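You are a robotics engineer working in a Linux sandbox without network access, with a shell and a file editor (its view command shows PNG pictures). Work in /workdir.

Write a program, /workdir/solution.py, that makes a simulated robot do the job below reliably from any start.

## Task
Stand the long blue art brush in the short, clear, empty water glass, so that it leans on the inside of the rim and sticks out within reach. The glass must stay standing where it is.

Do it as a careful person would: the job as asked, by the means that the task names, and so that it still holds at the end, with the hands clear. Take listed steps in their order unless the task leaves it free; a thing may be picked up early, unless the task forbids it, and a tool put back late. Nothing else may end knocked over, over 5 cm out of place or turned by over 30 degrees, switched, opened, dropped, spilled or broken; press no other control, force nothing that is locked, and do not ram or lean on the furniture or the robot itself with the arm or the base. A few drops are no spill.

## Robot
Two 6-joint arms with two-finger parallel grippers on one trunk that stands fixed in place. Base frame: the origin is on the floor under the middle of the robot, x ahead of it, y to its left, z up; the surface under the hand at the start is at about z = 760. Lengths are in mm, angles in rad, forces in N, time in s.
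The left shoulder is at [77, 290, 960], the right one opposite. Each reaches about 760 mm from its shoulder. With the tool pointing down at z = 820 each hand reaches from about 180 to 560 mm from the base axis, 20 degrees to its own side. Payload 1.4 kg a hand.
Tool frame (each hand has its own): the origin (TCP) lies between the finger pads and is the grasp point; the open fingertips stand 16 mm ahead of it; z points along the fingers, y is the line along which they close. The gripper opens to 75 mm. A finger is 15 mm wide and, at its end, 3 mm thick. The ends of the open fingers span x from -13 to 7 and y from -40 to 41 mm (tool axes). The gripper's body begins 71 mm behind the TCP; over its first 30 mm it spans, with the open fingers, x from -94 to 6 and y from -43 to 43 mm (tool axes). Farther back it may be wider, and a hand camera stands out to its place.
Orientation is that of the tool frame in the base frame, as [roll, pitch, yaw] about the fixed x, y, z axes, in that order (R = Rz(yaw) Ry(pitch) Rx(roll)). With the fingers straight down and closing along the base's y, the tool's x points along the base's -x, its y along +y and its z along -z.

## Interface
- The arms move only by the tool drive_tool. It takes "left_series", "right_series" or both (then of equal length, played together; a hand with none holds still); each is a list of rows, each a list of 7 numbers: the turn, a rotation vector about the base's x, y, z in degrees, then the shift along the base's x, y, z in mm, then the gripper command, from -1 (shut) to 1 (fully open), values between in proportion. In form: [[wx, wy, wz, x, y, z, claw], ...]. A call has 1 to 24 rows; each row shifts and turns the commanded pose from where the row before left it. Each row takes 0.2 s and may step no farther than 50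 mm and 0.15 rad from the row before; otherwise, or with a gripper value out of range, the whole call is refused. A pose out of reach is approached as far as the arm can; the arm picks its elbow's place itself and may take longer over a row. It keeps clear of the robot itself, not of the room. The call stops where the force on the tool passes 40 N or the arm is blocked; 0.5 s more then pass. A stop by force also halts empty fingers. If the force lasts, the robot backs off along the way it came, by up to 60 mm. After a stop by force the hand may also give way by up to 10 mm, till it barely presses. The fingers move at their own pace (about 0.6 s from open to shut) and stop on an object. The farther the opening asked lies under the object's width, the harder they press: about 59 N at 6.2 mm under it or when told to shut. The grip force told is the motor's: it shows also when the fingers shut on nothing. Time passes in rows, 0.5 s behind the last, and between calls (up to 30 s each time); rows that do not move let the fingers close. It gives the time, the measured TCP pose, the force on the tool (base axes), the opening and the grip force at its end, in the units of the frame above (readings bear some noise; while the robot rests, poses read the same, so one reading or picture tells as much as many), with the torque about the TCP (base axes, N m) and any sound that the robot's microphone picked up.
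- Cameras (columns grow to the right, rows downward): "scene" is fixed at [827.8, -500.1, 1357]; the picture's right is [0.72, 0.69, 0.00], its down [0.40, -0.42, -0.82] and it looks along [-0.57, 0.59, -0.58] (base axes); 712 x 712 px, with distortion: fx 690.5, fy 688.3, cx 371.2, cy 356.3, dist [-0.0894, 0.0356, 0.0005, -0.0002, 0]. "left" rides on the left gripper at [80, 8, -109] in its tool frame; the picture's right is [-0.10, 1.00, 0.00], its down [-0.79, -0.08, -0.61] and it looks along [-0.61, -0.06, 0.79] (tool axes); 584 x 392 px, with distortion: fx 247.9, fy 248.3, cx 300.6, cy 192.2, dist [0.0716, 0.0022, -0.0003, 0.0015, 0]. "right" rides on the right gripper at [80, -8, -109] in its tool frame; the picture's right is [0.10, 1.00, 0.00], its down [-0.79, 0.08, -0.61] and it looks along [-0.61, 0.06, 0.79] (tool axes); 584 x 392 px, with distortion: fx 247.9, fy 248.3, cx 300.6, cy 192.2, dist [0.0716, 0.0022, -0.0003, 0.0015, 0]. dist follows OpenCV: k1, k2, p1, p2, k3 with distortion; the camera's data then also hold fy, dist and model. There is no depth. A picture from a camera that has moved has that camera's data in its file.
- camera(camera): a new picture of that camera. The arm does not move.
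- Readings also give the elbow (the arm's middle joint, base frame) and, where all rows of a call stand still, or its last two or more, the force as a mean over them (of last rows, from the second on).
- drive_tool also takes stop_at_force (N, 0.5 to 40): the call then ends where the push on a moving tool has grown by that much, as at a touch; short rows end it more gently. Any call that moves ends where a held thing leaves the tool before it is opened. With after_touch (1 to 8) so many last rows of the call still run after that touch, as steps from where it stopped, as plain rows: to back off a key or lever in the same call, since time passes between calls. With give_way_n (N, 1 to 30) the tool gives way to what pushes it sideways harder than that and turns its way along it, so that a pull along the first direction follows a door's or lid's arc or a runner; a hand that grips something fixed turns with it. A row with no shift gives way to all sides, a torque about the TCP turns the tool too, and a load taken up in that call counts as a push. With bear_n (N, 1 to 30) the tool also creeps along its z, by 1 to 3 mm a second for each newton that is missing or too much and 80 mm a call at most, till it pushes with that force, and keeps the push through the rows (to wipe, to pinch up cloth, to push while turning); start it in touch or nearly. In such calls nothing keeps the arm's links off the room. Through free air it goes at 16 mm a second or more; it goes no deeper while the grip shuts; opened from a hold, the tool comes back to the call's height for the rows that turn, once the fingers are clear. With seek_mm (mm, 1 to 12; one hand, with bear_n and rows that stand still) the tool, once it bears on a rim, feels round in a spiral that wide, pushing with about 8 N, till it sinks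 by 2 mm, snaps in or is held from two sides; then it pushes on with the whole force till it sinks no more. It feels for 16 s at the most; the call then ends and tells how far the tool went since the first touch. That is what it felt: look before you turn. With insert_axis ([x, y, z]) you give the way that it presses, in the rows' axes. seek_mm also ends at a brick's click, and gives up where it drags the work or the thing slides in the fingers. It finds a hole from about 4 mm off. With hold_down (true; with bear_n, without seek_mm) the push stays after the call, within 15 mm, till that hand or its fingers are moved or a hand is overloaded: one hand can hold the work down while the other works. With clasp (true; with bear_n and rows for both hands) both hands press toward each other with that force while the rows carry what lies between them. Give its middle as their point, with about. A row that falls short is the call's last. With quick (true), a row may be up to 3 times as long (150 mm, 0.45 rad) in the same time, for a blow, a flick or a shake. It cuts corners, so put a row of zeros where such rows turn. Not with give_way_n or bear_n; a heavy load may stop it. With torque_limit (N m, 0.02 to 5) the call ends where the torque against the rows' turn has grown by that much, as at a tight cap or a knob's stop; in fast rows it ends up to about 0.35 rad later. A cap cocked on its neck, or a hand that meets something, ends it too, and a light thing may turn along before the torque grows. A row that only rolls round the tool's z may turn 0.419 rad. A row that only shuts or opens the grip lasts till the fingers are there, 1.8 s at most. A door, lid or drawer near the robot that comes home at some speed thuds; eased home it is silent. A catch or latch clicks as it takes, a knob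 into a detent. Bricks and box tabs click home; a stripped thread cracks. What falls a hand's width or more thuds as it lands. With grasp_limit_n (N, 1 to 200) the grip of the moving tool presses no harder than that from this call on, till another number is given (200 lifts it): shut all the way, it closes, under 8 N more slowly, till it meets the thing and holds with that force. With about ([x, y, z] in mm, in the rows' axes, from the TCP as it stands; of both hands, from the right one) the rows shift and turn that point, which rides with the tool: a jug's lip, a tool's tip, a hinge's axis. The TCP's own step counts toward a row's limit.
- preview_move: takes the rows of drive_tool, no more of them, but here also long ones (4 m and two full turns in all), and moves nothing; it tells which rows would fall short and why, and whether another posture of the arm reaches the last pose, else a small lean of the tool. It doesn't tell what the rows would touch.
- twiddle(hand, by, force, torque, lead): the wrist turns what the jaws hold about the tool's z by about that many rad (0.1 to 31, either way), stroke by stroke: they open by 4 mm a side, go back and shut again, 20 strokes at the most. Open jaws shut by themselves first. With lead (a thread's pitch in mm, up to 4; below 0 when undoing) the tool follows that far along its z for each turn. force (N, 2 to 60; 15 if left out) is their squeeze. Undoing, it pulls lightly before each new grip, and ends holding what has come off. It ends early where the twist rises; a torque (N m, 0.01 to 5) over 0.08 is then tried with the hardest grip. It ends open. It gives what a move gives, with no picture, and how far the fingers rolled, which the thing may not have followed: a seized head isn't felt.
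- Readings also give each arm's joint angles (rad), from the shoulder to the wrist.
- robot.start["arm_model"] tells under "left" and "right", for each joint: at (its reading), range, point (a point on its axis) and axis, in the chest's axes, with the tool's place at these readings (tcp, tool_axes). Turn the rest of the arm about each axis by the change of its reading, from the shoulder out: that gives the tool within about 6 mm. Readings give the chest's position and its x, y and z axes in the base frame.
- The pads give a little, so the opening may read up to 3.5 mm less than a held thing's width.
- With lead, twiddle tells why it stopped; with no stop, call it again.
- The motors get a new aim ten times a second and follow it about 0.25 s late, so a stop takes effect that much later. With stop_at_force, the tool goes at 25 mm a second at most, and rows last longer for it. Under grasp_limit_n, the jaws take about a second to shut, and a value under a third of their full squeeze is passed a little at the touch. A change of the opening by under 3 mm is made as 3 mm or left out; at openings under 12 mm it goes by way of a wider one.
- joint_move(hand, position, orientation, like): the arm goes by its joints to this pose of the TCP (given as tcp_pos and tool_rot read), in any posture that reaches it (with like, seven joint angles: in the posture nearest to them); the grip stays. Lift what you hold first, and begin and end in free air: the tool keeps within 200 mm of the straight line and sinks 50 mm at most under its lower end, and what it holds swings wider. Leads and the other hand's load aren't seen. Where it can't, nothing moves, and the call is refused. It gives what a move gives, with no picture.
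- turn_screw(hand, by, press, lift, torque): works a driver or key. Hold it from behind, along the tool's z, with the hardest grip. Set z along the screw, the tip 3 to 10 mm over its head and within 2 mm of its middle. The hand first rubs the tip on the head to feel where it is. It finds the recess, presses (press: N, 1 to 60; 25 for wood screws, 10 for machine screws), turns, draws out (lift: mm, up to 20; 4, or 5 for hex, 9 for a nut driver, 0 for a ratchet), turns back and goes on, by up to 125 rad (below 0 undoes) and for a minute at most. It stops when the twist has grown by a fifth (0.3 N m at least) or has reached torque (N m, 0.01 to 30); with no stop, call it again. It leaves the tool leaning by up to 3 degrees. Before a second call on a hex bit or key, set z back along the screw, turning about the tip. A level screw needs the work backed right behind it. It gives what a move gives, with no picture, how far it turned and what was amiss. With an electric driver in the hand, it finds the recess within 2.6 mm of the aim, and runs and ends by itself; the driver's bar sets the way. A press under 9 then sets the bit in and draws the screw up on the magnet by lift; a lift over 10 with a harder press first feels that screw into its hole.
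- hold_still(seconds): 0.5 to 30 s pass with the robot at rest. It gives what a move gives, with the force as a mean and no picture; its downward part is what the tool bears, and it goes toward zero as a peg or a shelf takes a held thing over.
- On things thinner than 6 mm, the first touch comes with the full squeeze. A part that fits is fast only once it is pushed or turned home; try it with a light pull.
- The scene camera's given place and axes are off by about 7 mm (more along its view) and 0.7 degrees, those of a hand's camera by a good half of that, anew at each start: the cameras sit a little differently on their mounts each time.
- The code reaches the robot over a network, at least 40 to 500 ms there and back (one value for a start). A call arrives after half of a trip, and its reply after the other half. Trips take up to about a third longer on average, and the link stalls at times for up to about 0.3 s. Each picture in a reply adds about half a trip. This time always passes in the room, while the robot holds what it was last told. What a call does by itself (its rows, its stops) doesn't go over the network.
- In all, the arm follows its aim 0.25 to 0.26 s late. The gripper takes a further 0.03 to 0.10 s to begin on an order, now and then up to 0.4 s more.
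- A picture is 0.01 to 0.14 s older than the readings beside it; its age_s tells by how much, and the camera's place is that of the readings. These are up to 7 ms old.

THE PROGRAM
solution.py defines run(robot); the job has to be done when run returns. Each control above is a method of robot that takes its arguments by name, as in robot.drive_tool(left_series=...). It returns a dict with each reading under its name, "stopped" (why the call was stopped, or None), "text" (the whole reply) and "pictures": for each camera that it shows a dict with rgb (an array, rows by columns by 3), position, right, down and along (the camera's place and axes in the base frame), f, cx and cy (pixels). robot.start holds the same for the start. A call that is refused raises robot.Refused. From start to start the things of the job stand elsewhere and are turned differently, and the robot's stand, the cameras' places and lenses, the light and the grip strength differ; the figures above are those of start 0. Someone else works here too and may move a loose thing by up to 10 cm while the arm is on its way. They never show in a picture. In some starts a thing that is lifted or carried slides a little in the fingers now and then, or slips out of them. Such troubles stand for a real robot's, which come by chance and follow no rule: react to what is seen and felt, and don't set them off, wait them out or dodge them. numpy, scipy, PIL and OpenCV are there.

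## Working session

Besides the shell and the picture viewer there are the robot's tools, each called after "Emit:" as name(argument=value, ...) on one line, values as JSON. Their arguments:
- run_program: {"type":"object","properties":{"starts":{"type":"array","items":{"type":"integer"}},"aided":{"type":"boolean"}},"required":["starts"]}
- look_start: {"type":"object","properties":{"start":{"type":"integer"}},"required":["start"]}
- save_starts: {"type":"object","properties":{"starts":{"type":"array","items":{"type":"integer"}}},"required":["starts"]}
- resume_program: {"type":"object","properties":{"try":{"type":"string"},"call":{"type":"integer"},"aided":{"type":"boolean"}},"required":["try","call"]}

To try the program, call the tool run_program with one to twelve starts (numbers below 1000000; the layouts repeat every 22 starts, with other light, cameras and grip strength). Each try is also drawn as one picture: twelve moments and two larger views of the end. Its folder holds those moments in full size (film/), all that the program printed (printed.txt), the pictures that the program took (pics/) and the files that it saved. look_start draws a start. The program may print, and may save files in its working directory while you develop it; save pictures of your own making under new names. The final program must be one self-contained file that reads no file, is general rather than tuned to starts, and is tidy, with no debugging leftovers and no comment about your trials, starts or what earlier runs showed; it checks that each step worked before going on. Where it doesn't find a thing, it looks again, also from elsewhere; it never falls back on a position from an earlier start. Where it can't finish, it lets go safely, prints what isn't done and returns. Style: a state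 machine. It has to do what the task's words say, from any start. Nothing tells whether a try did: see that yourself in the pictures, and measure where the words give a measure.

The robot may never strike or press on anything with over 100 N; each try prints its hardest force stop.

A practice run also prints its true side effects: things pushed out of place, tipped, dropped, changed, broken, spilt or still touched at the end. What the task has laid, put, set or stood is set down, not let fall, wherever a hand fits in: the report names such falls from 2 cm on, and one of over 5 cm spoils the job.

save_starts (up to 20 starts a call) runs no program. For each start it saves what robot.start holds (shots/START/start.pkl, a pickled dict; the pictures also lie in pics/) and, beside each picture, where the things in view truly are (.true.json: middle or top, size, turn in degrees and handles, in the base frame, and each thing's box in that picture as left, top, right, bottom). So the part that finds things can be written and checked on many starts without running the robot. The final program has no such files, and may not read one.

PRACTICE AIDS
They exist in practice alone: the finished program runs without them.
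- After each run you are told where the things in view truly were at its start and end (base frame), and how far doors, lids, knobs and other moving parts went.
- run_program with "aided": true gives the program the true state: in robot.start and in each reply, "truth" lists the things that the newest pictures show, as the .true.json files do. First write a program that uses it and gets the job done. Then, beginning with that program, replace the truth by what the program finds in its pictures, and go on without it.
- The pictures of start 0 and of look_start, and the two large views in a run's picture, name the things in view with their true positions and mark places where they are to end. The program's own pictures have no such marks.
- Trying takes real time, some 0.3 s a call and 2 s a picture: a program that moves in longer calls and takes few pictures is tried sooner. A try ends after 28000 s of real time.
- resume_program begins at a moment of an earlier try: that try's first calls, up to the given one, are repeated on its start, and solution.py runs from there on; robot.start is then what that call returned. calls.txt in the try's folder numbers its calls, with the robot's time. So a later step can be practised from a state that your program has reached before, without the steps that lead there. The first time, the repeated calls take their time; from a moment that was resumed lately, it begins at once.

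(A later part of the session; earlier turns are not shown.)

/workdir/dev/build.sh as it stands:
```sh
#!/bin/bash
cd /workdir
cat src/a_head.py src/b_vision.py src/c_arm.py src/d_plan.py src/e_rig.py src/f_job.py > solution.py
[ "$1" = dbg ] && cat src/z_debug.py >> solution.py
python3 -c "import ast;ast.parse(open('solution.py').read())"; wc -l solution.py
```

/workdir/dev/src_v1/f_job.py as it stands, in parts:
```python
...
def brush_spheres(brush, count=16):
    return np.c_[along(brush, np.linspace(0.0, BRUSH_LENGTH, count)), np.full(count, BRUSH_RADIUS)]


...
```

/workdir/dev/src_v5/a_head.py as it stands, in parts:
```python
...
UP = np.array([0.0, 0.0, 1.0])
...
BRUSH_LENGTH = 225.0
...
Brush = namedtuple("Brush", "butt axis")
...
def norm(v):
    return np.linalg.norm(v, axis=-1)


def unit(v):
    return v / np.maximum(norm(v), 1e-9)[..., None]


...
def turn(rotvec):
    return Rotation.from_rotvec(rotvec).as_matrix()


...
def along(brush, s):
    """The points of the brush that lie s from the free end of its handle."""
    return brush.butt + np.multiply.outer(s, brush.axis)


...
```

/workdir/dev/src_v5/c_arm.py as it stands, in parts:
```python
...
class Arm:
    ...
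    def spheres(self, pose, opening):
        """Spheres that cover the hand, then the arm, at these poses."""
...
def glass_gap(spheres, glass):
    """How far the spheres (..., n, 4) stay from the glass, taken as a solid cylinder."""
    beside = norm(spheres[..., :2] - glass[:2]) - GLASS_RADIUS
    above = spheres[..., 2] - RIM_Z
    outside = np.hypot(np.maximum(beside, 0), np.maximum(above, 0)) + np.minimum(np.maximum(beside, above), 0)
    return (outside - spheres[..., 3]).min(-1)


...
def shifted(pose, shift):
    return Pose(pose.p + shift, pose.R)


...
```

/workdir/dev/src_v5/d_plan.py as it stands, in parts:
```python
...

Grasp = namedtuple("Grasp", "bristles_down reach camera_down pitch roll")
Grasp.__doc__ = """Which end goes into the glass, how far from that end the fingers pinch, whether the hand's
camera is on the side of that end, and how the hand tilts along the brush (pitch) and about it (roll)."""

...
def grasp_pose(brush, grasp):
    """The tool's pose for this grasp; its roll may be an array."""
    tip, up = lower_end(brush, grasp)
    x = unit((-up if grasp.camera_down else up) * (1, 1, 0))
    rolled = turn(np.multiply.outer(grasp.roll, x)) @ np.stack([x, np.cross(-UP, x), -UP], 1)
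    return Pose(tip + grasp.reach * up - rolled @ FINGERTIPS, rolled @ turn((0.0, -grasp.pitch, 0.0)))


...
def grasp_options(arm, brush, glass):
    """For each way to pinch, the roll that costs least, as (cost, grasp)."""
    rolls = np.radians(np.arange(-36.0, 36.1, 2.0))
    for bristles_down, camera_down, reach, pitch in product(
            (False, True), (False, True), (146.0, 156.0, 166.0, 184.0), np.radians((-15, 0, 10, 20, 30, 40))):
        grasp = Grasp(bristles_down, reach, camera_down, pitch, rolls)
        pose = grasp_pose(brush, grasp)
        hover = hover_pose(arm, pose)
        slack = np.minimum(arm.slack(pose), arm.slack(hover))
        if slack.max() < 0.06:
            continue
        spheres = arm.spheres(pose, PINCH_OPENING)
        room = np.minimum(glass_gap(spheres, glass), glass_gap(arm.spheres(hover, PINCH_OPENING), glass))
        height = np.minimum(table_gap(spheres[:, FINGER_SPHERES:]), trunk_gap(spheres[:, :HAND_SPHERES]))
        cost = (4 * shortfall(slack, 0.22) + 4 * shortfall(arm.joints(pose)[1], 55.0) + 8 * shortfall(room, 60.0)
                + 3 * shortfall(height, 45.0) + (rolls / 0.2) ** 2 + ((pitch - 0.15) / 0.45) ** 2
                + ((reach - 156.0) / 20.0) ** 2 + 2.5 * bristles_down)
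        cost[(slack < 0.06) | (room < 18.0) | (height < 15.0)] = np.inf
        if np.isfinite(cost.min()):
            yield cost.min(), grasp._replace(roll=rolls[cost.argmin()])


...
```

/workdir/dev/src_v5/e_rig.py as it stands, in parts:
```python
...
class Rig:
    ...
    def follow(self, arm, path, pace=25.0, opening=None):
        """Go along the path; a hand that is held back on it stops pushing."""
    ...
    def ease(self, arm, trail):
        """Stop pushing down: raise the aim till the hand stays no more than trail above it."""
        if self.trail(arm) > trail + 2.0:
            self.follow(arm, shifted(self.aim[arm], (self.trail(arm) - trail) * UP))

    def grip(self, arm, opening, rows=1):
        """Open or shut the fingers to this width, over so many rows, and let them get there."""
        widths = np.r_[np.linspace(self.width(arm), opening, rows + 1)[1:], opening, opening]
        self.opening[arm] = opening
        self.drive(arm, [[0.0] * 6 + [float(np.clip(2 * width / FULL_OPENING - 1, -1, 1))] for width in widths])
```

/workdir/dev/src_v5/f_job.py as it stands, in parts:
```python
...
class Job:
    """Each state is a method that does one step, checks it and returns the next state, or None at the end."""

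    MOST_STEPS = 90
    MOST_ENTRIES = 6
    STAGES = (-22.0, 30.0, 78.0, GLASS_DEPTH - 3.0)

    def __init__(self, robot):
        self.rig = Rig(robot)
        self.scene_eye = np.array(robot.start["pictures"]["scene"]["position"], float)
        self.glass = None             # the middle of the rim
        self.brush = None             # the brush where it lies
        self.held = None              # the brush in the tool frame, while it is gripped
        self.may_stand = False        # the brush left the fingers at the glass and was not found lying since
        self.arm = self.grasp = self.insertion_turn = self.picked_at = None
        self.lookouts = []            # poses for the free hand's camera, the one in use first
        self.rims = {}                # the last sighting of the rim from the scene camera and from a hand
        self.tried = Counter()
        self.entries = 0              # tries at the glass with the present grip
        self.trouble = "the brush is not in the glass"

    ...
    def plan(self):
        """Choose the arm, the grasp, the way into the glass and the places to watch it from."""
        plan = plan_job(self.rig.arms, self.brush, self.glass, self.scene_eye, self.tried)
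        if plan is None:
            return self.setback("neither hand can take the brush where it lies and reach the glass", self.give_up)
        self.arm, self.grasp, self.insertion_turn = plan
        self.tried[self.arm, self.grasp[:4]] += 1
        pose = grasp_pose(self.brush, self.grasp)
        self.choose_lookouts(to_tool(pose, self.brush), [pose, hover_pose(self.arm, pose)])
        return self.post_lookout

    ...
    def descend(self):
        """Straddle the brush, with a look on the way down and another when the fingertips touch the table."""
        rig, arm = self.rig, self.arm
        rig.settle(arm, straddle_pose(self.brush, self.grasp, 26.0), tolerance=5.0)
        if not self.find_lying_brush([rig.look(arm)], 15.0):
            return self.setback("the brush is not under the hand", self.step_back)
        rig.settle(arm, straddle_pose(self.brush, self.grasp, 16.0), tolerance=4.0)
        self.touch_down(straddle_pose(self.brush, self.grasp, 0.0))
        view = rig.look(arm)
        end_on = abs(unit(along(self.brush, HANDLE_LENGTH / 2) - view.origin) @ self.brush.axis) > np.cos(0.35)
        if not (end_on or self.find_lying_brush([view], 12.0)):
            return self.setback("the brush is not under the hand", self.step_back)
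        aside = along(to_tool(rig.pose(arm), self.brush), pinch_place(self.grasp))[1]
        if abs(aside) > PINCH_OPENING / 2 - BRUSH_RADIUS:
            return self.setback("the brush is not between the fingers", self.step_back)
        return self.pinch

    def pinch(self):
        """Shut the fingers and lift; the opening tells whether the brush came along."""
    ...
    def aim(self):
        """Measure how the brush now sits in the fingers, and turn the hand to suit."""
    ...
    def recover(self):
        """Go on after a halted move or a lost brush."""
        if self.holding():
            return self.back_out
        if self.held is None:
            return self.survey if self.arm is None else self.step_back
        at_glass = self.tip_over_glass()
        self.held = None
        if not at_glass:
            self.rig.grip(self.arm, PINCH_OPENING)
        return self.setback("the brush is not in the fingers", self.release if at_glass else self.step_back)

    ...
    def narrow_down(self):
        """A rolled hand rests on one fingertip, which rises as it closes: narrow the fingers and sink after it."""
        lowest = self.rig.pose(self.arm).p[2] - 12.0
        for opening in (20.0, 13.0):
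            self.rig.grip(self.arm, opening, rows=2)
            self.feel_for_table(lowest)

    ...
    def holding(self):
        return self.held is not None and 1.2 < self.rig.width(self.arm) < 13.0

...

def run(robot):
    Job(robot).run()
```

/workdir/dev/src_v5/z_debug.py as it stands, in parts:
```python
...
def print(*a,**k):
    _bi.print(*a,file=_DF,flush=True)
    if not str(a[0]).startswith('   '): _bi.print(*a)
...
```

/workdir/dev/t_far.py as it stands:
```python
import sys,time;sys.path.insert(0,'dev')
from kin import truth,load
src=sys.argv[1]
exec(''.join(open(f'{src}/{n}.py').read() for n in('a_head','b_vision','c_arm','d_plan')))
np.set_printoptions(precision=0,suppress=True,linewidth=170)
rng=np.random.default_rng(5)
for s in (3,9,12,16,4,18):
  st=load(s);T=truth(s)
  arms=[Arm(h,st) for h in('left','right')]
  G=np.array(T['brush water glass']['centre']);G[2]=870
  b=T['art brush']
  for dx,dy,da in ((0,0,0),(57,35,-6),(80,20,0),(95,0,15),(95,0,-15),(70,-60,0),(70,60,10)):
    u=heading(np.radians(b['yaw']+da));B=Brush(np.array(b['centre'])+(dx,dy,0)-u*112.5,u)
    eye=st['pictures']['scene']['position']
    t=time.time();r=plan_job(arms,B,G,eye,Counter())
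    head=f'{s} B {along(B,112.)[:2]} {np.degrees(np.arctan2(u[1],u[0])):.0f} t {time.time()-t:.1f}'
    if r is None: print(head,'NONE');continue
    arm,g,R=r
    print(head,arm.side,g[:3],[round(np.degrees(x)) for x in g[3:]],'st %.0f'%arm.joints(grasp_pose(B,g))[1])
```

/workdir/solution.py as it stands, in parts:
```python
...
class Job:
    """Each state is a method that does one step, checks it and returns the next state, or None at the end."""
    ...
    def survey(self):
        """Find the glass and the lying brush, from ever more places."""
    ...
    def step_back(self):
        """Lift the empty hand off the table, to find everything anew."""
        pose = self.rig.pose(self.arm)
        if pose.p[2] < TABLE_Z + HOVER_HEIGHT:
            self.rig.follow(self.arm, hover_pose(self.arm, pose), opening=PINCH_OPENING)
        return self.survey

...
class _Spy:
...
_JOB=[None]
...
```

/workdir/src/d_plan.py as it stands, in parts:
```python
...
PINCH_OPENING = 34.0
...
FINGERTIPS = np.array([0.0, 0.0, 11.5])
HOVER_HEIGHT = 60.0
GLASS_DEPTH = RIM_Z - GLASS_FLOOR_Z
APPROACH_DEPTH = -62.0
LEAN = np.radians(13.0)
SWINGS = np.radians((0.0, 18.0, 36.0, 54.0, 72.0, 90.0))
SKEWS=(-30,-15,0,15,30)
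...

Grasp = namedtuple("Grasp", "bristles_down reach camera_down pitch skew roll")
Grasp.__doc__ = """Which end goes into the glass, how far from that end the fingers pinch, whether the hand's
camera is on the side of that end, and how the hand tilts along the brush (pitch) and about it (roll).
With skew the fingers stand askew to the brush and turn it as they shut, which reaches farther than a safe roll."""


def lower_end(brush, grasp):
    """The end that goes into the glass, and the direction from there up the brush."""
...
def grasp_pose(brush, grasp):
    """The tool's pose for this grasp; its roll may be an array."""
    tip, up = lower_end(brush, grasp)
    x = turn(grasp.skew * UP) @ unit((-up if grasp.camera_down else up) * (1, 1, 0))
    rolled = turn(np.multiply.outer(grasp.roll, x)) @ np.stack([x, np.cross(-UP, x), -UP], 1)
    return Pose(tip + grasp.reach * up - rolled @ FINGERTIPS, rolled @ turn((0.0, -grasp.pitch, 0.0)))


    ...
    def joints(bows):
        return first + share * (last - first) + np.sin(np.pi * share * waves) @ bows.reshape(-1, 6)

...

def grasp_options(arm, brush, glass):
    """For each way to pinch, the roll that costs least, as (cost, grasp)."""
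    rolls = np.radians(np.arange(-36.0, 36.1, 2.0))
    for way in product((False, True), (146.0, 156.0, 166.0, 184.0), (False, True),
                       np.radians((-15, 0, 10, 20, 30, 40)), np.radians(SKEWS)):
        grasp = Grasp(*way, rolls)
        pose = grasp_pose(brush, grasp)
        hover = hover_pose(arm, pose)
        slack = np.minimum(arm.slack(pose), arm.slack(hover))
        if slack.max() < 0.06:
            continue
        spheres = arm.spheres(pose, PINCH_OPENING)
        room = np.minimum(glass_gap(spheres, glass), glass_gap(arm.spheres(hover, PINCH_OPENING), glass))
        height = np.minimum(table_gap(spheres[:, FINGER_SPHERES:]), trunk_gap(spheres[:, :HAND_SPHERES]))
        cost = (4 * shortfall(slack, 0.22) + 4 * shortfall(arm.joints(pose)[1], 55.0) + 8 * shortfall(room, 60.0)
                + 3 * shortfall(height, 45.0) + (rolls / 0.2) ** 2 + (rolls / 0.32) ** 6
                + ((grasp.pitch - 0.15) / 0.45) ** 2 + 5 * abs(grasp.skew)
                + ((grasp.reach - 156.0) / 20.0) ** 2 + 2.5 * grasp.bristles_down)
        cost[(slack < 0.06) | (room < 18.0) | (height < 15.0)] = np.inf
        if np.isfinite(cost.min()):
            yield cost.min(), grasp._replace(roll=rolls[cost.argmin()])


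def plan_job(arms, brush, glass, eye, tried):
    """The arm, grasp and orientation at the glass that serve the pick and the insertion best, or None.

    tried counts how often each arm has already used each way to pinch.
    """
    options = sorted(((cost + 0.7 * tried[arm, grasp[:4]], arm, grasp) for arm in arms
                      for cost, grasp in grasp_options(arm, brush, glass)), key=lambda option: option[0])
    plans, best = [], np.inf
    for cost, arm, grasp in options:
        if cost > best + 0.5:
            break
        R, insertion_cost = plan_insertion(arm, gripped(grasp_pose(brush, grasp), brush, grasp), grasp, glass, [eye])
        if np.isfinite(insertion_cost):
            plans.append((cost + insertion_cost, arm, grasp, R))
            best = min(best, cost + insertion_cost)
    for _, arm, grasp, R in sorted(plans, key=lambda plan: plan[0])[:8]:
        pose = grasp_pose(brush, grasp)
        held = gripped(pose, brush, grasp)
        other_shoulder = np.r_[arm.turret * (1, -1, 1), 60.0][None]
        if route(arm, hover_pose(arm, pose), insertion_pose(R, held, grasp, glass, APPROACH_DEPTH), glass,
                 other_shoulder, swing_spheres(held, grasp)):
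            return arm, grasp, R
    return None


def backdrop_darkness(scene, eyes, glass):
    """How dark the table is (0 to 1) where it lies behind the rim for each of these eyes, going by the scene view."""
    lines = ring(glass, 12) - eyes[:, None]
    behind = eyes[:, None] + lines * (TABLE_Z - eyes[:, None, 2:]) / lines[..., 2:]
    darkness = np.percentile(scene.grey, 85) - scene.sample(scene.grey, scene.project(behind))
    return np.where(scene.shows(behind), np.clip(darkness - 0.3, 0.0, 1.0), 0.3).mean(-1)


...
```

View /workdir/dev/top.png

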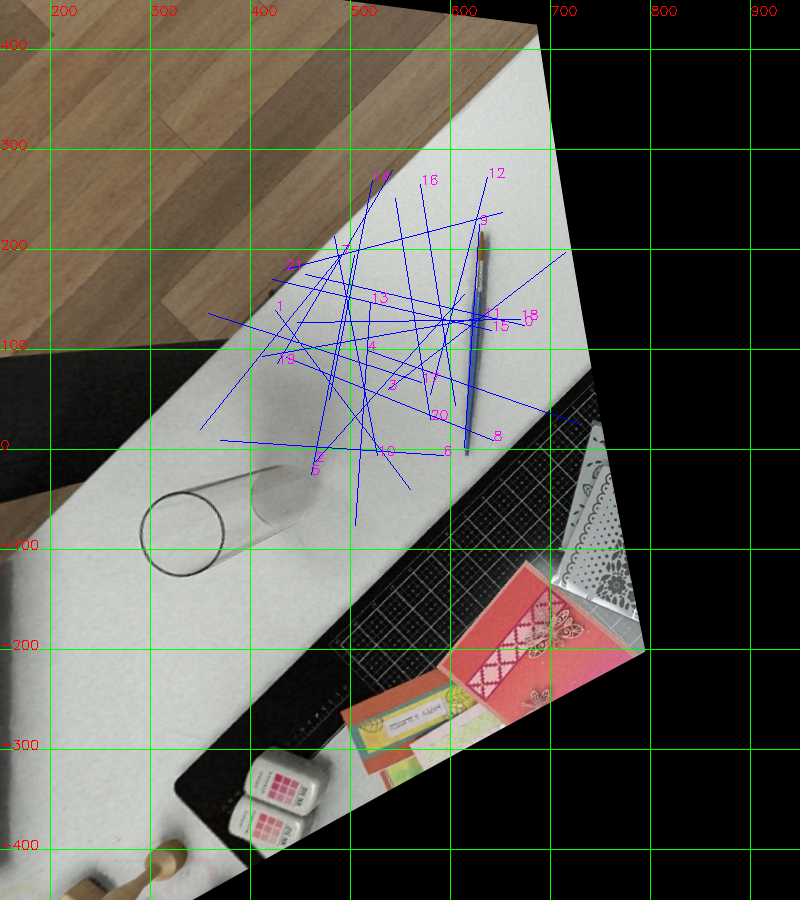

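```bash
cd /workdir; cp dev/src_v5/d_plan.py src/d_plan.py; python3 - <<'E'
p='src/d_plan.py';s=open(p).read()
def rep(a,b):
    global s
    assert s.count(a)==1,a
    s=s.replace(a,b)
rep('''Grasp = namedtuple("Grasp", "bristles_down reach camera_down pitch roll")
Grasp.__doc__ = """Which end goes into the glass, how far from that end the fingers pinch, whether the hand's
camera is on the side of that end, and how the hand tilts along the brush (pitch) and about it (roll)."""''',
'''Grasp = namedtuple("Grasp", "bristles_down reach camera_down pitch skew roll")
Grasp.__doc__ = """Which end goes into the glass, how far from that end the fingers pinch, whether the hand's
camera is on the side of that end, and how the hand tilts along the brush (pitch) and about it (roll).
A hand that stands askew to the brush (skew) reaches farther; it only slides the brush and doesn't lift it."""
PINCHES = tuple(product((False, True), (146.0, 156.0, 166.0, 184.0), (False, True),
                        np.radians((-15, 0, 10, 20, 30, 40)), (0.0,)))
SLIDES = tuple(product((False,), (130.0,), (False, True), np.radians((-15, 30, 40)), np.radians((-38, -25, 25, 38))))''')
rep('''    x = unit((-up if grasp.camera_down else up) * (1, 1, 0))
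''','''    x = turn(grasp.skew * UP) @ unit((-up if grasp.camera_down else up) * (1, 1, 0))
''')
rep('''def grasp_options(arm, brush, glass):
    """For each way to pinch, the roll that costs least, as (cost, grasp)."""''','''def grasp_options(arm, brush, glass, ways):
    """For each of these ways to grasp, the roll that costs least, as (cost, grasp)."""''')
rep('''    for bristles_down, camera_down, reach, pitch in product(
            (False, True), (False, True), (146.0, 156.0, 166.0, 184.0), np.radians((-15, 0, 10, 20, 30, 40))):
        grasp = Grasp(bristles_down, reach, camera_down, pitch, rolls)
''','''    for way in ways:
        grasp = Grasp(*way, rolls)
''')
rep('''+ (rolls / 0.2) ** 2 + ((pitch - 0.15) / 0.45) ** 2
                + ((reach - 156.0) / 20.0) ** 2 + 2.5 * bristles_down)''','''+ (rolls / 0.2) ** 2 + ((grasp.pitch - 0.15) / 0.45) ** 2
                + ((grasp.reach - 156.0) / 20.0) ** 2 + 2.5 * grasp.bristles_down)''')
rep('''    options = sorted(((cost + 0.7 * tried[arm, grasp[:4]], arm, grasp) for arm in arms
                      for cost, grasp in grasp_options(arm, brush, glass)), key=lambda option: option[0])
''','''    options = sorted(((cost + 0.7 * tried[arm, grasp[:-1]], arm, grasp) for arm in arms
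                      for cost, grasp in grasp_options(arm, brush, glass, PINCHES)), key=lambda option: option[0])
''')
rep('''def backdrop_darkness(''','''def slide_shift(brush):
    return -SLIDE_LENGTH * unit(along(brush, BRUSH_LENGTH / 2) * (1, 1, 0))


def plan_slide(arms, brush, glass):
    """The arm and grasp that slide a brush from the edge of reach toward the robot, clear of the glass, or None."""
    shift = slide_shift(brush)
    distance = min(norm((along(brush, BRUSH_LENGTH / 2) - arm.turret)[:2]) for arm in arms)
    if distance < EASY_REACH or glass_gap(brush_spheres(Brush(brush.butt + shift, brush.axis)), glass) < 25.0:
        return None
    options = [(cost, arm, grasp) for arm in arms for cost, grasp in grasp_options(arm, brush, glass, SLIDES)
               if glass_gap(arm.spheres(shifted(grasp_pose(brush, grasp), shift), PINCH_OPENING), glass) > 25.0]
    return min(options, key=lambda option: option[0])[1:] if options else None


def backdrop_darkness(''')
rep('''HOVER_HEIGHT = 60.0
''','''HOVER_HEIGHT = 60.0
SURE_ROLL = np.radians(19.0)
EASY_REACH = 560.0
SLIDE_LENGTH = 60.0
''')
open(p,'w').write(s)

p='src/f_job.py';s=open(p).read()
rep('''        plan = plan_job(self.rig.arms, self.brush, self.glass, self.scene_eye, self.tried)
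        if plan is None:
''','''        plan = plan_job(self.rig.arms, self.brush, self.glass, self.scene_eye, self.tried)
        if (plan is None or abs(plan[1].roll) > SURE_ROLL) and self.slides < self.MOST_SLIDES:
            if slide := plan_slide(self.rig.arms, self.brush, self.glass):
                self.arm, self.grasp = slide
                self.slides += 1
                return self.approach
        if plan is None:
''')
rep("self.tried[self.arm, self.grasp[:4]] += 1","self.tried[self.arm, self.grasp[:-1]] += 1")
rep('''    MOST_ENTRIES = 6
''','''    MOST_ENTRIES = 6
    MOST_SLIDES = 4
''')
rep('''        self.entries = 0  ''','''        self.slides = 0
        self.entries = 0  ''')
rep('''        return self.pinch

''','''        return self.slide if self.grasp.skew else self.pinch

    def slide(self):
        """Draw a far brush toward the robot between the nearly shut fingers, to see then where it has got to."""
        rig, arm = self.rig, self.arm
        self.narrow_down()
        rig.ease(arm, 10.0)
        rig.follow(arm, shifted(rig.aim[arm], slide_shift(self.brush)), pace=6.0)
        rig.grip(arm, PINCH_OPENING, rows=2)
        return self.step_back

''')
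rep('''        """Go on after a halted move or a lost brush."""
        if self.holding():
''','''        """Go on after a halted move or a lost brush; fingers that were stopped while shutting first go on."""
        if self.holding():
            self.rig.grip(self.arm, 0.0)
        if self.holding():
''')
open(p,'w').write(s)
p='src/z_debug.py';s=open(p).read()
rep('''def run(robot):''','''_plan_slide=plan_slide
def plan_slide(*a,**k):
    r=_plan_slide(*a,**k)
    if r: print('     SLIDE',r[0].side,r[1]._replace(pitch=round(np.degrees(r[1].pitch)),skew=round(np.degrees(r[1].skew)),roll=round(np.degrees(r[1].roll))))
    return r
def run(robot):''')
open(p,'w').write(s)
p='dev/t_far.py';s=open(p).read()
rep('''    if r is None: print(head,'NONE');continue''','''    d=plan_slide(arms,B,G);head+=' SL '+(str((d[0].side,d[1].camera_down,[round(np.degrees(x)) for x in d[1][3:]],round(d[0].joints(grasp_pose(B,d[1]))[1]))) if d else '-')
    if r is None: print(head,'NONE');continue''')
open(p,'w').write(s)
E
OMP_NUM_THREADS=1 python3 dev/t_far.py src; dev/build.sh dbg
```

```text
3 B [627. 128.] -142 t 0.5 SL - left (False, 146.0, False) [10, 0, 22] st 38
3 B [684. 163.] -148 t 0.4 SL ('left', False, [40, -38, 2], 29) left (False, 156.0, False) [30, 0, 16] st 31
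3 B [707. 148.] -142 t 0.4 SL ('left', False, [40, -25, 16], 18) left (False, 156.0, False) [30, 0, 22] st 19
3 B [722. 128.] -127 t 0.5 SL ('left', False, [40, -38, 26], 12) left (False, 156.0, False) [30, 0, 32] st 17
3 B [722. 128.] -157 t 0.4 SL ('left', True, [-15, 25, -30], 15) left (False, 166.0, False) [30, 0, 24] st 19
3 B [697.  68.] -142 t 0.4 SL ('left', True, [40, 38, -36], 15) left (False, 156.0, True) [-15, 0, -24] st 11
3 B [697. 188.] -132 t 0.4 SL ('left', False, [40, -38, 8], 22) left (False, 166.0, True) [-15, 0, -18] st 24
9 B [622. 113.] 86 t 0.7 SL ('left', False, [30, 38, -10], 37) left (False, 166.0, False) [20, 0, -16] st 28
9 B [679. 148.] 80 t 0.6 SL ('left', False, [40, 38, -16], 26) left (False, 166.0, False) [20, 0, -28] st 18
9 B [702. 133.] 86 t 0.6 SL ('left', False, [40, 38, -20], 17) left (False, 166.0, False) [20, 0, -32] st 19
9 B [717. 113.] 101 t 0.4 SL ('left', False, [40, 25, -26], 17) left (False, 166.0, False) [30, 0, -30] st 20
9 B [717. 113.] 71 t 0.1 SL ('left', True, [40, -38, 30], 17) NONE
9 B [692.  53.] 86 t 0.5 SL ('left', False, [40, 38, -24], 14) left (False, 166.0, False) [30, 0, -32] st 17
9 B [692. 173.] 96 t 0.5 SL ('left', False, [40, 38, -12], 22) left (False, 166.0, False) [20, 0, -26] st 22
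12 B [609. 163.] 75 t 0.6 SL ('left', True, [30, -38, 6], 40) left (False, 166.0, False) [20, 0, -16] st 28
12 B [666. 198.] 69 t 0.7 SL ('left', True, [40, -38, 8], 31) left (True, 166.0, False) [20, 0, 22] st 28
12 B [689. 183.] 75 t 0.7 SL ('left', True, [40, -38, 16], 24) left (False, 156.0, False) [20, 0, -32] st 18
12 B [704. 162.] 90 t 0.5 SL ('left', False, [40, 38, -18], 18) left (False, 166.0, False) [20, 0, -30] st 18
12 B [704. 163.] 60 t 0.5 SL ('left', True, [40, -38, 22], 19) left (True, 156.0, False) [30, 0, 28] st 21
12 B [679. 103.] 75 t 0.6 SL ('left', False, [40, 38, -20], 24) left (False, 166.0, False) [20, 0, -32] st 20
12 B [679. 223.] 85 t 0.6 SL ('left', False, [40, 38, -14], 31) left (False, 166.0, False) [20, 0, -26] st 20
16 B [588. 154.] 99 t 0.6 SL - left (False, 156.0, True) [-15, 0, 4] st 46
16 B [645. 189.] 93 t 0.6 SL ('left', False, [30, 38, -10], 33) left (False, 166.0, False) [20, 0, -18] st 33
16 B [668. 174.] 99 t 0.5 SL ('left', False, [40, 38, -6], 35) left (False, 166.0, False) [30, 0, -18] st 25
16 B [683. 154.] 114 t 0.3 SL ('left', False, [40, 38, -6], 29) left (False, 166.0, False) [30, 0, -16] st 27
16 B [683. 154.] 84 t 0.5 SL ('left', False, [40, 38, -14], 21) left (False, 166.0, False) [20, 0, -28] st 21
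16 B [658.  94.] 99 t 0.4 SL ('left', False, [40, 38, -6], 31) left (False, 166.0, True) [-15, 0, 18] st 30
16 B [658. 214.] 109 t 0.5 SL ('left', False, [40, 38, -2], 51) left (False, 156.0, True) [-15, 0, 14] st 38
4 B [623.  62.] 161 t 0.5 SL ('left', False, [40, -25, 0], 54) left (False, 156.0, False) [30, 0, 0] st 48
4 B [680.  97.] 155 t 0.4 SL ('left', False, [40, 25, 6], 23) left (False, 156.0, False) [40, 0, 0] st 46
4 B [703.  82.] 161 t 0.5 SL ('left', False, [40, 38, 20], 18) left (False, 166.0, False) [40, 0, 0] st 31
4 B [718.  62.] 176 t 0.3 SL ('left', False, [40, 25, 28], 14) left (False, 184.0, False) [40, 0, 6] st 27
4 B [718.  62.] 146 t 0.4 SL ('left', False, [40, -25, -28], 14) left (False, 184.0, False) [40, 0, -6] st 28
4 B [693.   2.] 161 t 0.4 SL ('left', False, [40, 25, 28], 11) left (False, 184.0, False) [40, 0, 4] st 29
4 B [693. 122.] 171 t 0.3 SL ('left', False, [40, -25, -8], 20) left (False, 156.0, False) [40, 0, 2] st 42
18 B [559. 128.] 1 t 0.4 SL - left (True, 166.0, False) [20, 0, 0] st 92
18 B [616. 163.] -5 t 0.3 SL ('left', True, [30, -25, -6], 30) left (True, 166.0, False) [20, 0, 0] st 53
18 B [639. 148.] 1 t 0.3 SL ('left', True, [40, -25, -2], 40) left (True, 156.0, False) [30, 0, 0] st 55
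18 B [654. 128.] 16 t 0.3 SL ('left', True, [40, -25, 2], 23) left (True, 166.0, False) [30, 0, 6] st 42
18 B [654. 128.] -14 t 0.3 SL ('left', True, [40, -25, -8], 23) left (True, 166.0, False) [30, 0, 0] st 51
18 B [629.  68.] 1 t 0.3 SL ('left', True, [40, -25, 0], 25) left (True, 156.0, False) [30, 0, 8] st 48
18 B [629. 188.] 11 t 0.3 SL ('left', True, [40, -25, 0], 60) left (True, 166.0, False) [20, 0, 4] st 47
1647 solution.py
```

Emit:
resume_program(try="018_start9", call=11, aided=true)

```text
start 9: the program crashed; ended at 20 s after 0 calls; force stops 0; side effects: none; picture: runs/019_start9/film.png
truly, at the start (base frame, mm): art brush middle [622.0, 113.0, 765.0], turned 86.0 degrees; water jar top [429.0, -40.0, 769.0], turned -139.0 degrees; brush water glass middle [429.0, -40.0, 815.0], turned -139.0 degrees; pink dye pad lid middle [447.0, -315.0, 778.0], turned -111.0 degrees; pink dye ink pad middle [447.0, -315.0, 773.0], turned -111.0 degrees; yellow blending tool middle [322.0, -400.0, 796.0], turned -135.0 degrees; coral dye pad lid middle [433.0, -354.0, 778.0], turned -111.0 degrees; coral dye ink pad middle [433.0, -354.0, 773.0], turned -111.0 degrees; orange card flap middle [573.0, -255.0, 768.0], turned to -0.0 degrees (shut 0.0, open 178.0); pink blending tool middle [371.0, -449.0, 796.0], turned -135.0 degrees; wooden stamp middle [233.0, -453.0, 772.0], turned -127.0 degrees
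truly, at the end (base frame, mm): art brush middle [679.0, 148.0, 764.0], turned 80.0 degrees; water jar top [429.0, -40.0, 769.0], turned -139.0 degrees; brush water glass middle [429.0, -40.0, 815.0], turned -139.0 degrees; pink dye pad lid middle [447.0, -315.0, 778.0], turned -111.0 degrees; yellow pigment pad lid middle [531.0, -416.0, 815.0], turned -164.0 degrees; coral dye pad lid middle [433.0, -354.0, 778.0], turned -111.0 degrees; leaf folder flap middle [810.0, -48.0, 769.0], turned to -0.0 degrees (shut 0.0, open 178.0); leaf embossing folder middle [810.0, -48.0, 767.0], turned -104.0 degrees; yellow pigment ink pad middle [531.0, -416.0, 809.0], turned -164.0 degrees; pink dye ink pad middle [447.0, -315.0, 773.0], turned -111.0 degrees; coral dye ink pad middle [433.0, -354.0, 773.0], turned -111.0 degrees; red pigment pad lid middle [533.0, -414.0, 797.0], turned -159.0 degrees; yellow blending tool middle [322.0, -400.0, 796.0], turned -135.0 degrees; pink blending tool middle [371.0, -449.0, 796.0], turned -135.0 degrees; red pigment ink pad middle [533.0, -414.0, 791.0], turned -159.0 degrees; green pigment pad lid middle [534.0, -411.0, 779.0], turned -157.0 degrees
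truly, parts that move: orange card flap turns from 0 (shut) to 178 (open) degrees: -0 at the start, -0 to -0 on the way, -0 at the end; leaf folder flap turns from 0 (shut) to 178 (open) degrees: -0 at the start, -0 to -0 on the way, -0 at the end; flower folder flap turns from 0 (shut) to 178 (open) degrees: -0 at the start, -0 to -0 on the way, -0 at the end; peach card blank front turns from 0 (shut) to 178 (open) degrees: 2.4 at the start, 2.4 to 2.4 on the way, 2.4 at the end
Traceback (most recent call last):
  File "solution.py", line 1645, in run
    J=Job(_Spy(robot));_JOB[0]=J
  File "solution.py", line 1038, in __init__
    self.scene_eye = np.array(robot.start["pictures"]["scene"]["position"], float)
                              ~~~~~~~~~~~~~~~~~~~~~~~^^^^^^^^^
KeyError: 'scene'
```

```bash
cd /workdir; python3 - <<'E'
p='src/z_debug.py';s=open(p).read()
s=s.replace('''def run(robot):
''','''def run(robot):
    for n in ('scene','left','right'):
        if n not in robot.start.setdefault('pictures',{}): robot.start['pictures'].update(robot.camera(camera=n)['pictures'])
''')
open(p,'w').write(s)
E
dev/build.sh dbg
```

```text
1649 solution.py
```

Emit:
resume_program(try="018_start9", call=11, aided=true)

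```text
start 9: the program ran to its end; ended at 152 s after 72 calls; force stops 0; side effects: none; picture: runs/020_start9/film.png
truly, at the start (base frame, mm): art brush middle [622.0, 113.0, 765.0], turned 86.0 degrees; water jar top [429.0, -40.0, 769.0], turned -139.0 degrees; brush water glass middle [429.0, -40.0, 815.0], turned -139.0 degrees; pink dye pad lid middle [447.0, -315.0, 778.0], turned -111.0 degrees; pink dye ink pad middle [447.0, -315.0, 773.0], turned -111.0 degrees; yellow blending tool middle [322.0, -400.0, 796.0], turned -135.0 degrees; coral dye pad lid middle [433.0, -354.0, 778.0], turned -111.0 degrees; coral dye ink pad middle [433.0, -354.0, 773.0], turned -111.0 degrees; orange card flap middle [573.0, -255.0, 768.0], turned to -0.0 degrees (shut 0.0, open 178.0); pink blending tool middle [371.0, -449.0, 796.0], turned -135.0 degrees; wooden stamp middle [233.0, -453.0, 772.0], turned -127.0 degrees
truly, at the end (base frame, mm): art brush middle [410.0, -20.0, 869.0], turned 146.0 degrees; water jar top [429.0, -40.0, 769.0], turned -139.0 degrees; brush water glass middle [429.0, -40.0, 815.0], turned -139.0 degrees; orange card flap middle [573.0, -255.0, 768.0], turned to -0.0 degrees (shut 0.0, open 178.0); orange greeting card middle [593.0, -293.0, 767.0], turned -156.0 degrees; glass craft mat middle [666.0, -246.0, 763.0], turned -135.0 degrees; dragonfly greeting card front middle [704.0, -210.0, 771.0], turned to -0.0 degrees (shut 0.0, open 178.0); dragonfly greeting card middle [704.0, -210.0, 769.0], turned -130.0 degrees; pink dye pad lid middle [447.0, -315.0, 778.0], turned -111.0 degrees; pink dye ink pad middle [447.0, -315.0, 773.0], turned -111.0 degrees; pale pink greeting card front middle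 [665.0, -320.0, 771.0], turned to -0.0 degrees (shut 0.0, open 178.0); coral dye pad lid middle [433.0, -354.0, 778.0], turned -111.0 degrees; coral dye ink pad middle [433.0, -354.0, 773.0], turned -111.0 degrees; flower folder flap middle [809.0, -95.0, 774.0], turned to -0.0 degrees (shut 0.0, open 178.0); flower embossing folder middle [809.0, -95.0, 772.0], turned -113.0 degrees; leaf folder flap middle [810.0, -48.0, 769.0], turned to -0.0 degrees (shut 0.0, open 178.0)
truly, parts that move: orange card flap turns from 0 (shut) to 178 (open) degrees: -0 at the start, -0 to -0 on the way, -0 at the end; leaf folder flap turns from 0 (shut) to 178 (open) degrees: -0 at the start, -0 to -0 on the way, -0 at the end; peach card blank front turns from 0 (shut) to 178 (open) degrees: 2.4 at the start, 2.4 to 2.4 on the way, 2.4 at the end; flower folder flap turns from 0 (shut) to 178 (open) degrees: -0 at the start, -0 to -0 on the way, -0 at the end; dragonfly greeting card front turns from 0 (shut) to 178 (open) degrees: -0 at the start, -0 to -0 on the way, -0 at the end; pale pink greeting card front turns from 0 (shut) to 178 (open) degrees: -0 at the start, -0 to -0 on the way, -0 at the end
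survey
plan
approach
descend
slide
step_back
survey
plan
post_lookout
approach
descend
pinch
carry
aim
insert
release
verify
finish
Done: the brush stands in the glass and leans on the rim.
```

```bash
cd /workdir; grep -v "seen\|FIT\|rim #" runs/020_start9/debug.txt | sed -n 1,70p | cut -c1-200
```

```text
survey
     keys ['stopped', 'text', 'taken', 'truth', 'pictures']
       TRUE [679.0, 148.0, 764.0] 80.0 54 [225.0, 9.0, 10.0] [757.0, 772.0] [429.0, -40.0] rel err [-2.2 -2.7  0.4]
plan
     PLAN left Grasp(bristles_down=False, reach=156.0, camera_down=False, pitch=20, skew=0.0, roll=-30)
     SLIDE left Grasp(bristles_down=False, reach=130.0, camera_down=False, pitch=40, skew=38, roll=-16)
approach
   #2 left rows 24 t 30.2 p [666.4 175.4 865.5] lag [ 5.8 -2.2 32.1] tw 0.057 st 39 F [4.7, -1.3, 0.6] w 34.5  
   #3 left rows 1 t 31.4 p [665.4 175.9 852.8] lag [ 4.8 -1.7 19.4] tw 0.011 st 39 F [-1.8, -0.6, 2.2] w 34.5  
       TRUE [679.0, 148.0, 764.0] 80.0 54 [225.0, 9.0, 10.0] [757.0, 772.0] [429.0, -40.0] rel err [-2.1 -2.5  0.3]
descend
   #6 left rows 6 t 35.4 p [681.2 165.4 803.4] lag [ 1.4  0.3 14.9] tw 0.022 st 24 F [-12.7, 2.4, 0.5] w 34.5  
       TRUE [679.0, 148.0, 764.0] 80.0 54 [225.0, 9.0, 10.0] [757.0, 772.0] [429.0, -40.0] rel err [ 1.  -2.9  0.3]
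   #8 left rows 2 t 37.6 p [685.6 159.6 798.3] lag [ 4.6  0.7 19.4] tw 0.014 st 26 F [7.2, -0.6, 1.0] w 34.5  
   #9 left rows 2 t 39.0 p [683.2 158.8 794.5] lag [ 4.5  0.2 16.2] tw 0.011 st 26 F [3.1, -0.6, 0.4] w 34.5  
   #10 left rows 5 t 40.9 p [682.8 158.7 781.3] lag [ 4.7 -0.2 21.9] tw 0.009 st 26 F [7.9, -0.7, 0.9] w 34.5  
   #11 left rows 3 t 42.5 p [684.  158.7 780.8] lag [ 5.9 -0.2 26.4] tw 0.011 st 27 F [-6.1, 2.0, 2.9] w 34.5  
   #12 left rows 2 t 43.8 p [682.8 158.9 781.5] lag [ 4.7 -0.   9.7] tw 0.013 st 26 F [-7.9, 1.9, -0.5] w 34.5  
       TRUE [680.0, 148.0, 764.0] 81.0 54 [225.0, 9.0, 10.0] [757.0, 772.0] [429.0, -40.0] rel err [-1.3 -2.6  0.3]
slide
   #14 left rows 4 t 46.5 p [679.8 160.2 780.4] lag [1.7 1.3 8.6] tw 0.024 st 26 F [-5.4, 0.8, -1.2] w 20.4  
   #15 left rows 3 t 48.0 p [681.6 159.7 782.8] lag [ 3.5  0.8 16. ] tw 0.016 st 26 F [-4.2, 0.7, 0.8] w 20.4  
   #16 left rows 4 t 49.8 p [682.1 159.3 782.4] lag [ 4.   0.4 15.6] tw 0.012 st 26 F [-5.4, 0.8, 0.3] w 13.4  
   #17 left rows 3 t 51.5 p [682.8 160.  781.2] lag [ 4.7  1.1 19.4] tw 0.012 st 26 F [-2.7, 1.1, 1.7] w 13.4  
   #18 left rows 2 t 52.9 p [681.4 159.4 780.9] lag [3.3 0.5 9.7] tw 0.017 st 26 F [-1.2, 0.5, 0.5] w 13.4  
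   #19 left rows 12 t 56.2 p [623.2 147.8 778.7] lag [3.9 0.9 7.5] tw 0.020 st 82 F [6.0, -0.4, -1.2] w 13.3  
   #20 left rows 4 t 58.4 p [628.2 149.7 781.3] lag [ 8.9  2.8 10.1] tw 0.009 st 82 F [2.7, -0.2, -0.3] w 34.5  
step_back
   #21 left rows 4 t 60.2 p [611.5 169.1 843.6] lag [ 3.5 -0.9  4.6] tw 0.027 st 90 F [9.6, -2.2, -1.8] w 34.5  
survey
       TRUE [627.0, 150.0, 764.0] 89.0 54 [225.0, 9.0, 10.0] [757.0, 772.0] [429.0, -40.0] rel err [-1.2 -2.3  0.4]
plan
     PLAN left Grasp(bristles_down=False, reach=166.0, camera_down=True, pitch=0, skew=0.0, roll=18)
post_lookout
   #24 right rows 8 t 65.9 p [ 552.9 -175.3 1030.6] lag [-1.2 -3.5  6.6] tw 0.028 st 16 F [-12.3, -2.0, -6.9] w 0.0  
approach
   #27 left rows 24 t 73.8 p [620.3 192.6 870.5] lag [ 5.2 -6.  28.2] tw 0.087 st 38 F [-9.9, 0.8, -2.1] w 34.5  
   #28 left rows 1 t 75.0 p [618.6 195.  861.6] lag [ 3.5 -3.6 19.3] tw 0.035 st 38 F [-10.2, 2.4, -0.9] w 34.5  
       TRUE [627.0, 150.0, 764.0] 89.0 54 [225.0, 9.0, 10.0] [757.0, 772.0] [429.0, -40.0] rel err [-0.9 -2.   0.4]
descend
   #31 left rows 6 t 79.1 p [620.7 205.  808.4] lag [ 2.6 -2.2 17.7] tw 0.028 st 36 F [-1.8, -0.7, 0.6] w 34.5  
       TRUE [627.0, 150.0, 764.0] 89.0 54 [225.0, 9.0, 10.0] [757.0, 772.0] [429.0, -40.0] rel err [-7.3  1.9  0.3]
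   #33 left rows 2 t 81.2 p [622.1 204.4 799.2] lag [ 3.9 -0.6 17.7] tw 0.026 st 37 F [-6.7, -1.1, 0.6] w 34.5  
   #34 left rows 5 t 83.2 p [621.6 203.  780.8] lag [ 4.6 -0.5 18.2] tw 0.035 st 40 F [1.6, -0.3, 0.9] w 34.5  
   #35 left rows 3 t 84.7 p [622.3 202.4 780.6] lag [ 5.3 -1.1 23. ] tw 0.038 st 41 F [0.2, -0.9, 3.7] w 34.5  
   #36 left rows 2 t 86.1 p [621.8 202.4 780.9] lag [ 4.8 -1.1  9.3] tw 0.037 st 40 F [0.3, -0.4, -0.2] w 34.5  
       TRUE [627.0, 150.0, 764.0] 89.0 54 [225.0, 9.0, 10.0] [757.0, 772.0] [429.0, -40.0] rel err [-8.4  0.7  0.5]
pinch
   #38 left rows 4 t 88.8 p [620.1 202.1 783.1] lag [ 3.1 -1.4 11.5] tw 0.024 st 40 F [4.5, 0.0, 0.2] w 20.4  
   #39 left rows 3 t 90.3 p [620.8 201.9 782.4] lag [ 3.8 -1.6 15.8] tw 0.028 st 40 F [3.0, 0.5, 0.9] w 20.4  
   #40 left rows 4 t 92.1 p [620.6 202.6 782.4] lag [ 3.6 -0.9 15.8] tw 0.027 st 40 F [-3.6, 0.3, 1.0] w 13.4  
   #41 left rows 3 t 93.7 p [621.5 202.4 780.8] lag [ 4.5 -1.1 19.2] tw 0.030 st 40 F [-2.6, 0.3, 1.8] w 13.4  
   #42 left rows 3 t 95.3 p [621.7 202.9 776.6] lag [ 4.7 -0.6 20. ] tw 0.028 st 41 F [-2.9, 0.5, 2.2] w 13.4  
   #43 left rows 3 t 96.8 p [621.8 202.9 776.5] lag [ 4.8 -0.6 24.9] tw 0.028 st 41 F [-3.1, 0.9, 4.0] w 13.5  
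   #44 left rows 6 t 103.8 p [622.8 202.4 776.2] lag [ 5.8 -1.1 24.6] tw 0.033 st 41 F [-3.9, 0.2, 2.7] w 6.8  
   #45 left rows 9 t 106.7 p [608.8 203.6 844.5] lag [ 0.1 -0.5  1.1] tw 0.005 st 43 F [2.5, 0.1, -2.4] w 6.8  
carry
   #47 left rows 24 t 114.5 p [ 425.3  -47.4 1051.4] lag [ 31.  -18.4 -43.3] tw 1.316 st 194 F [5.3, -2.3, 0.7] w 6.8  
   #48 left rows 16 t 118.7 p [ 396.8  -30.8 1109.5] lag [ 2.5 -1.8 14.8] tw 0.024 st 194 F [-0.9, -0.2, 2.0] w 6.8  
aim
       depth/astray/tip/rim [-72.5  11.2  20.5  17.5] pinch in tool [ 3.  -7.5 15.3] axis [-99.9   1.4  -4.8] lean 12.2 az 168
       TRUE [401.0, -45.0, 1053.0] 168.0 100 [225.0, 9.0, 10.0] [942.0, 1165.0] [429.0, -40.0] rel err [-1.6  0.8 -0.5]
       depth/astray/tip/rim [-72.9  11.1  20.6  17.6] pinch in tool [ 2.6 -7.6 15.2] axis [-99.9   1.4  -4.8] lean 12.2 az 168
       TRUE [401.0, -45.0, 1053.0] 168.0 100 [225.0, 9.0, 10.0] [942.0, 1165.0] [429.0, -40.0] rel err [-1.6  0.9 -0.2]
   #51 left rows 5 t 123.0 p [ 398.8  -29.  1070.9] lag [ 1.8 -1.7 16.8] tw 0.024 st 211 F [1.2, 0.1, 3.4] w 6.8  
insert
   #52 left rows 3 t 124.6 p [ 399.6  -28.  1060.5] lag [ 2.2 -1.5 17.7] tw 0.022 st 216 F [0.5, -0.4, 2.1] w 6.8  
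       depth/astray/tip/rim [-24.7   1.7  30.   27. ] pinch in tool [ 2.  -7.3 14.8] axis [-99.9   0.9  -5. ] lean 13.5 az 178
       TRUE [406.0, -39.0, 1004.0] -180.0 101 [225.0, 9.0, 10.0] [893.0, 1116.0] [429.0, -40.0] rel err [-1.6  0.3  0.1]
   #55 left rows 8 t 129.3 p [ 402.1  -29.3 1006.8] lag [ 2.8 -2.  16.9] tw 0.023 st 235 F [-0.6, -0.4, 1.8] w 6.8  
```

```bash
cd /workdir; cat > src/z_far.py <<'E'


# ---- dev hook: push the brush far out, then do the job
def run(robot):
    global slide_shift,EASY_REACH
    J=Job(_Spy(robot));_JOB[0]=J;rig=J.rig
    keep=slide_shift,EASY_REACH
    rng=np.random.default_rng(int(abs(robot.start['pictures']['scene']['position'][0])*100))
    def dist(): return norm((along(J.brush,112.5)-rig.arms[0].turret)[:2])
    try:
        for cycle in range(2):
            want=rng.uniform(615,650)
            for _ in range(4):
                if J.survey()!=J.plan: _bi.print('no survey');return
                _bi.print('out',along(J.brush,112.5)[:2],'%.0f d %.0f'%(np.degrees(np.arctan2(*J.brush.axis[1::-1])),dist()))
                if dist()>want-8: break
                L=min(want-dist()+8,50.)
                slide_shift=lambda b:L*unit(np.array([1,.35,0.]));EASY_REACH=0
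                r=plan_slide(rig.arms,J.brush,J.glass)
                if r is None: break
                J.arm,J.grasp=r
                try:
                    s=J.approach
                    while s in (J.approach,J.descend,J.slide,J.step_back): s=s()
                except Halted as h: _bi.print('halt',h);J.step_back()
            slide_shift,EASY_REACH=keep
            if cycle==1: break
            r=plan_slide(rig.arms,J.brush,J.glass)
            if r:
                J.arm,J.grasp=r
                try:
                    s=J.approach
                    while s in (J.approach,J.descend,J.slide,J.step_back): last=s.__name__;s=s()
                except Halted as h: _bi.print('halt',h);J.step_back()
                _bi.print('IN',np.degrees(r[1][3:]),last)
        J.run()
    finally: _pk.dump(_LOG,open('log.pkl','wb'))
E
dev/build.sh dbg; cat src/z_far.py >> solution.py
```

```text
1649 solution.py
```

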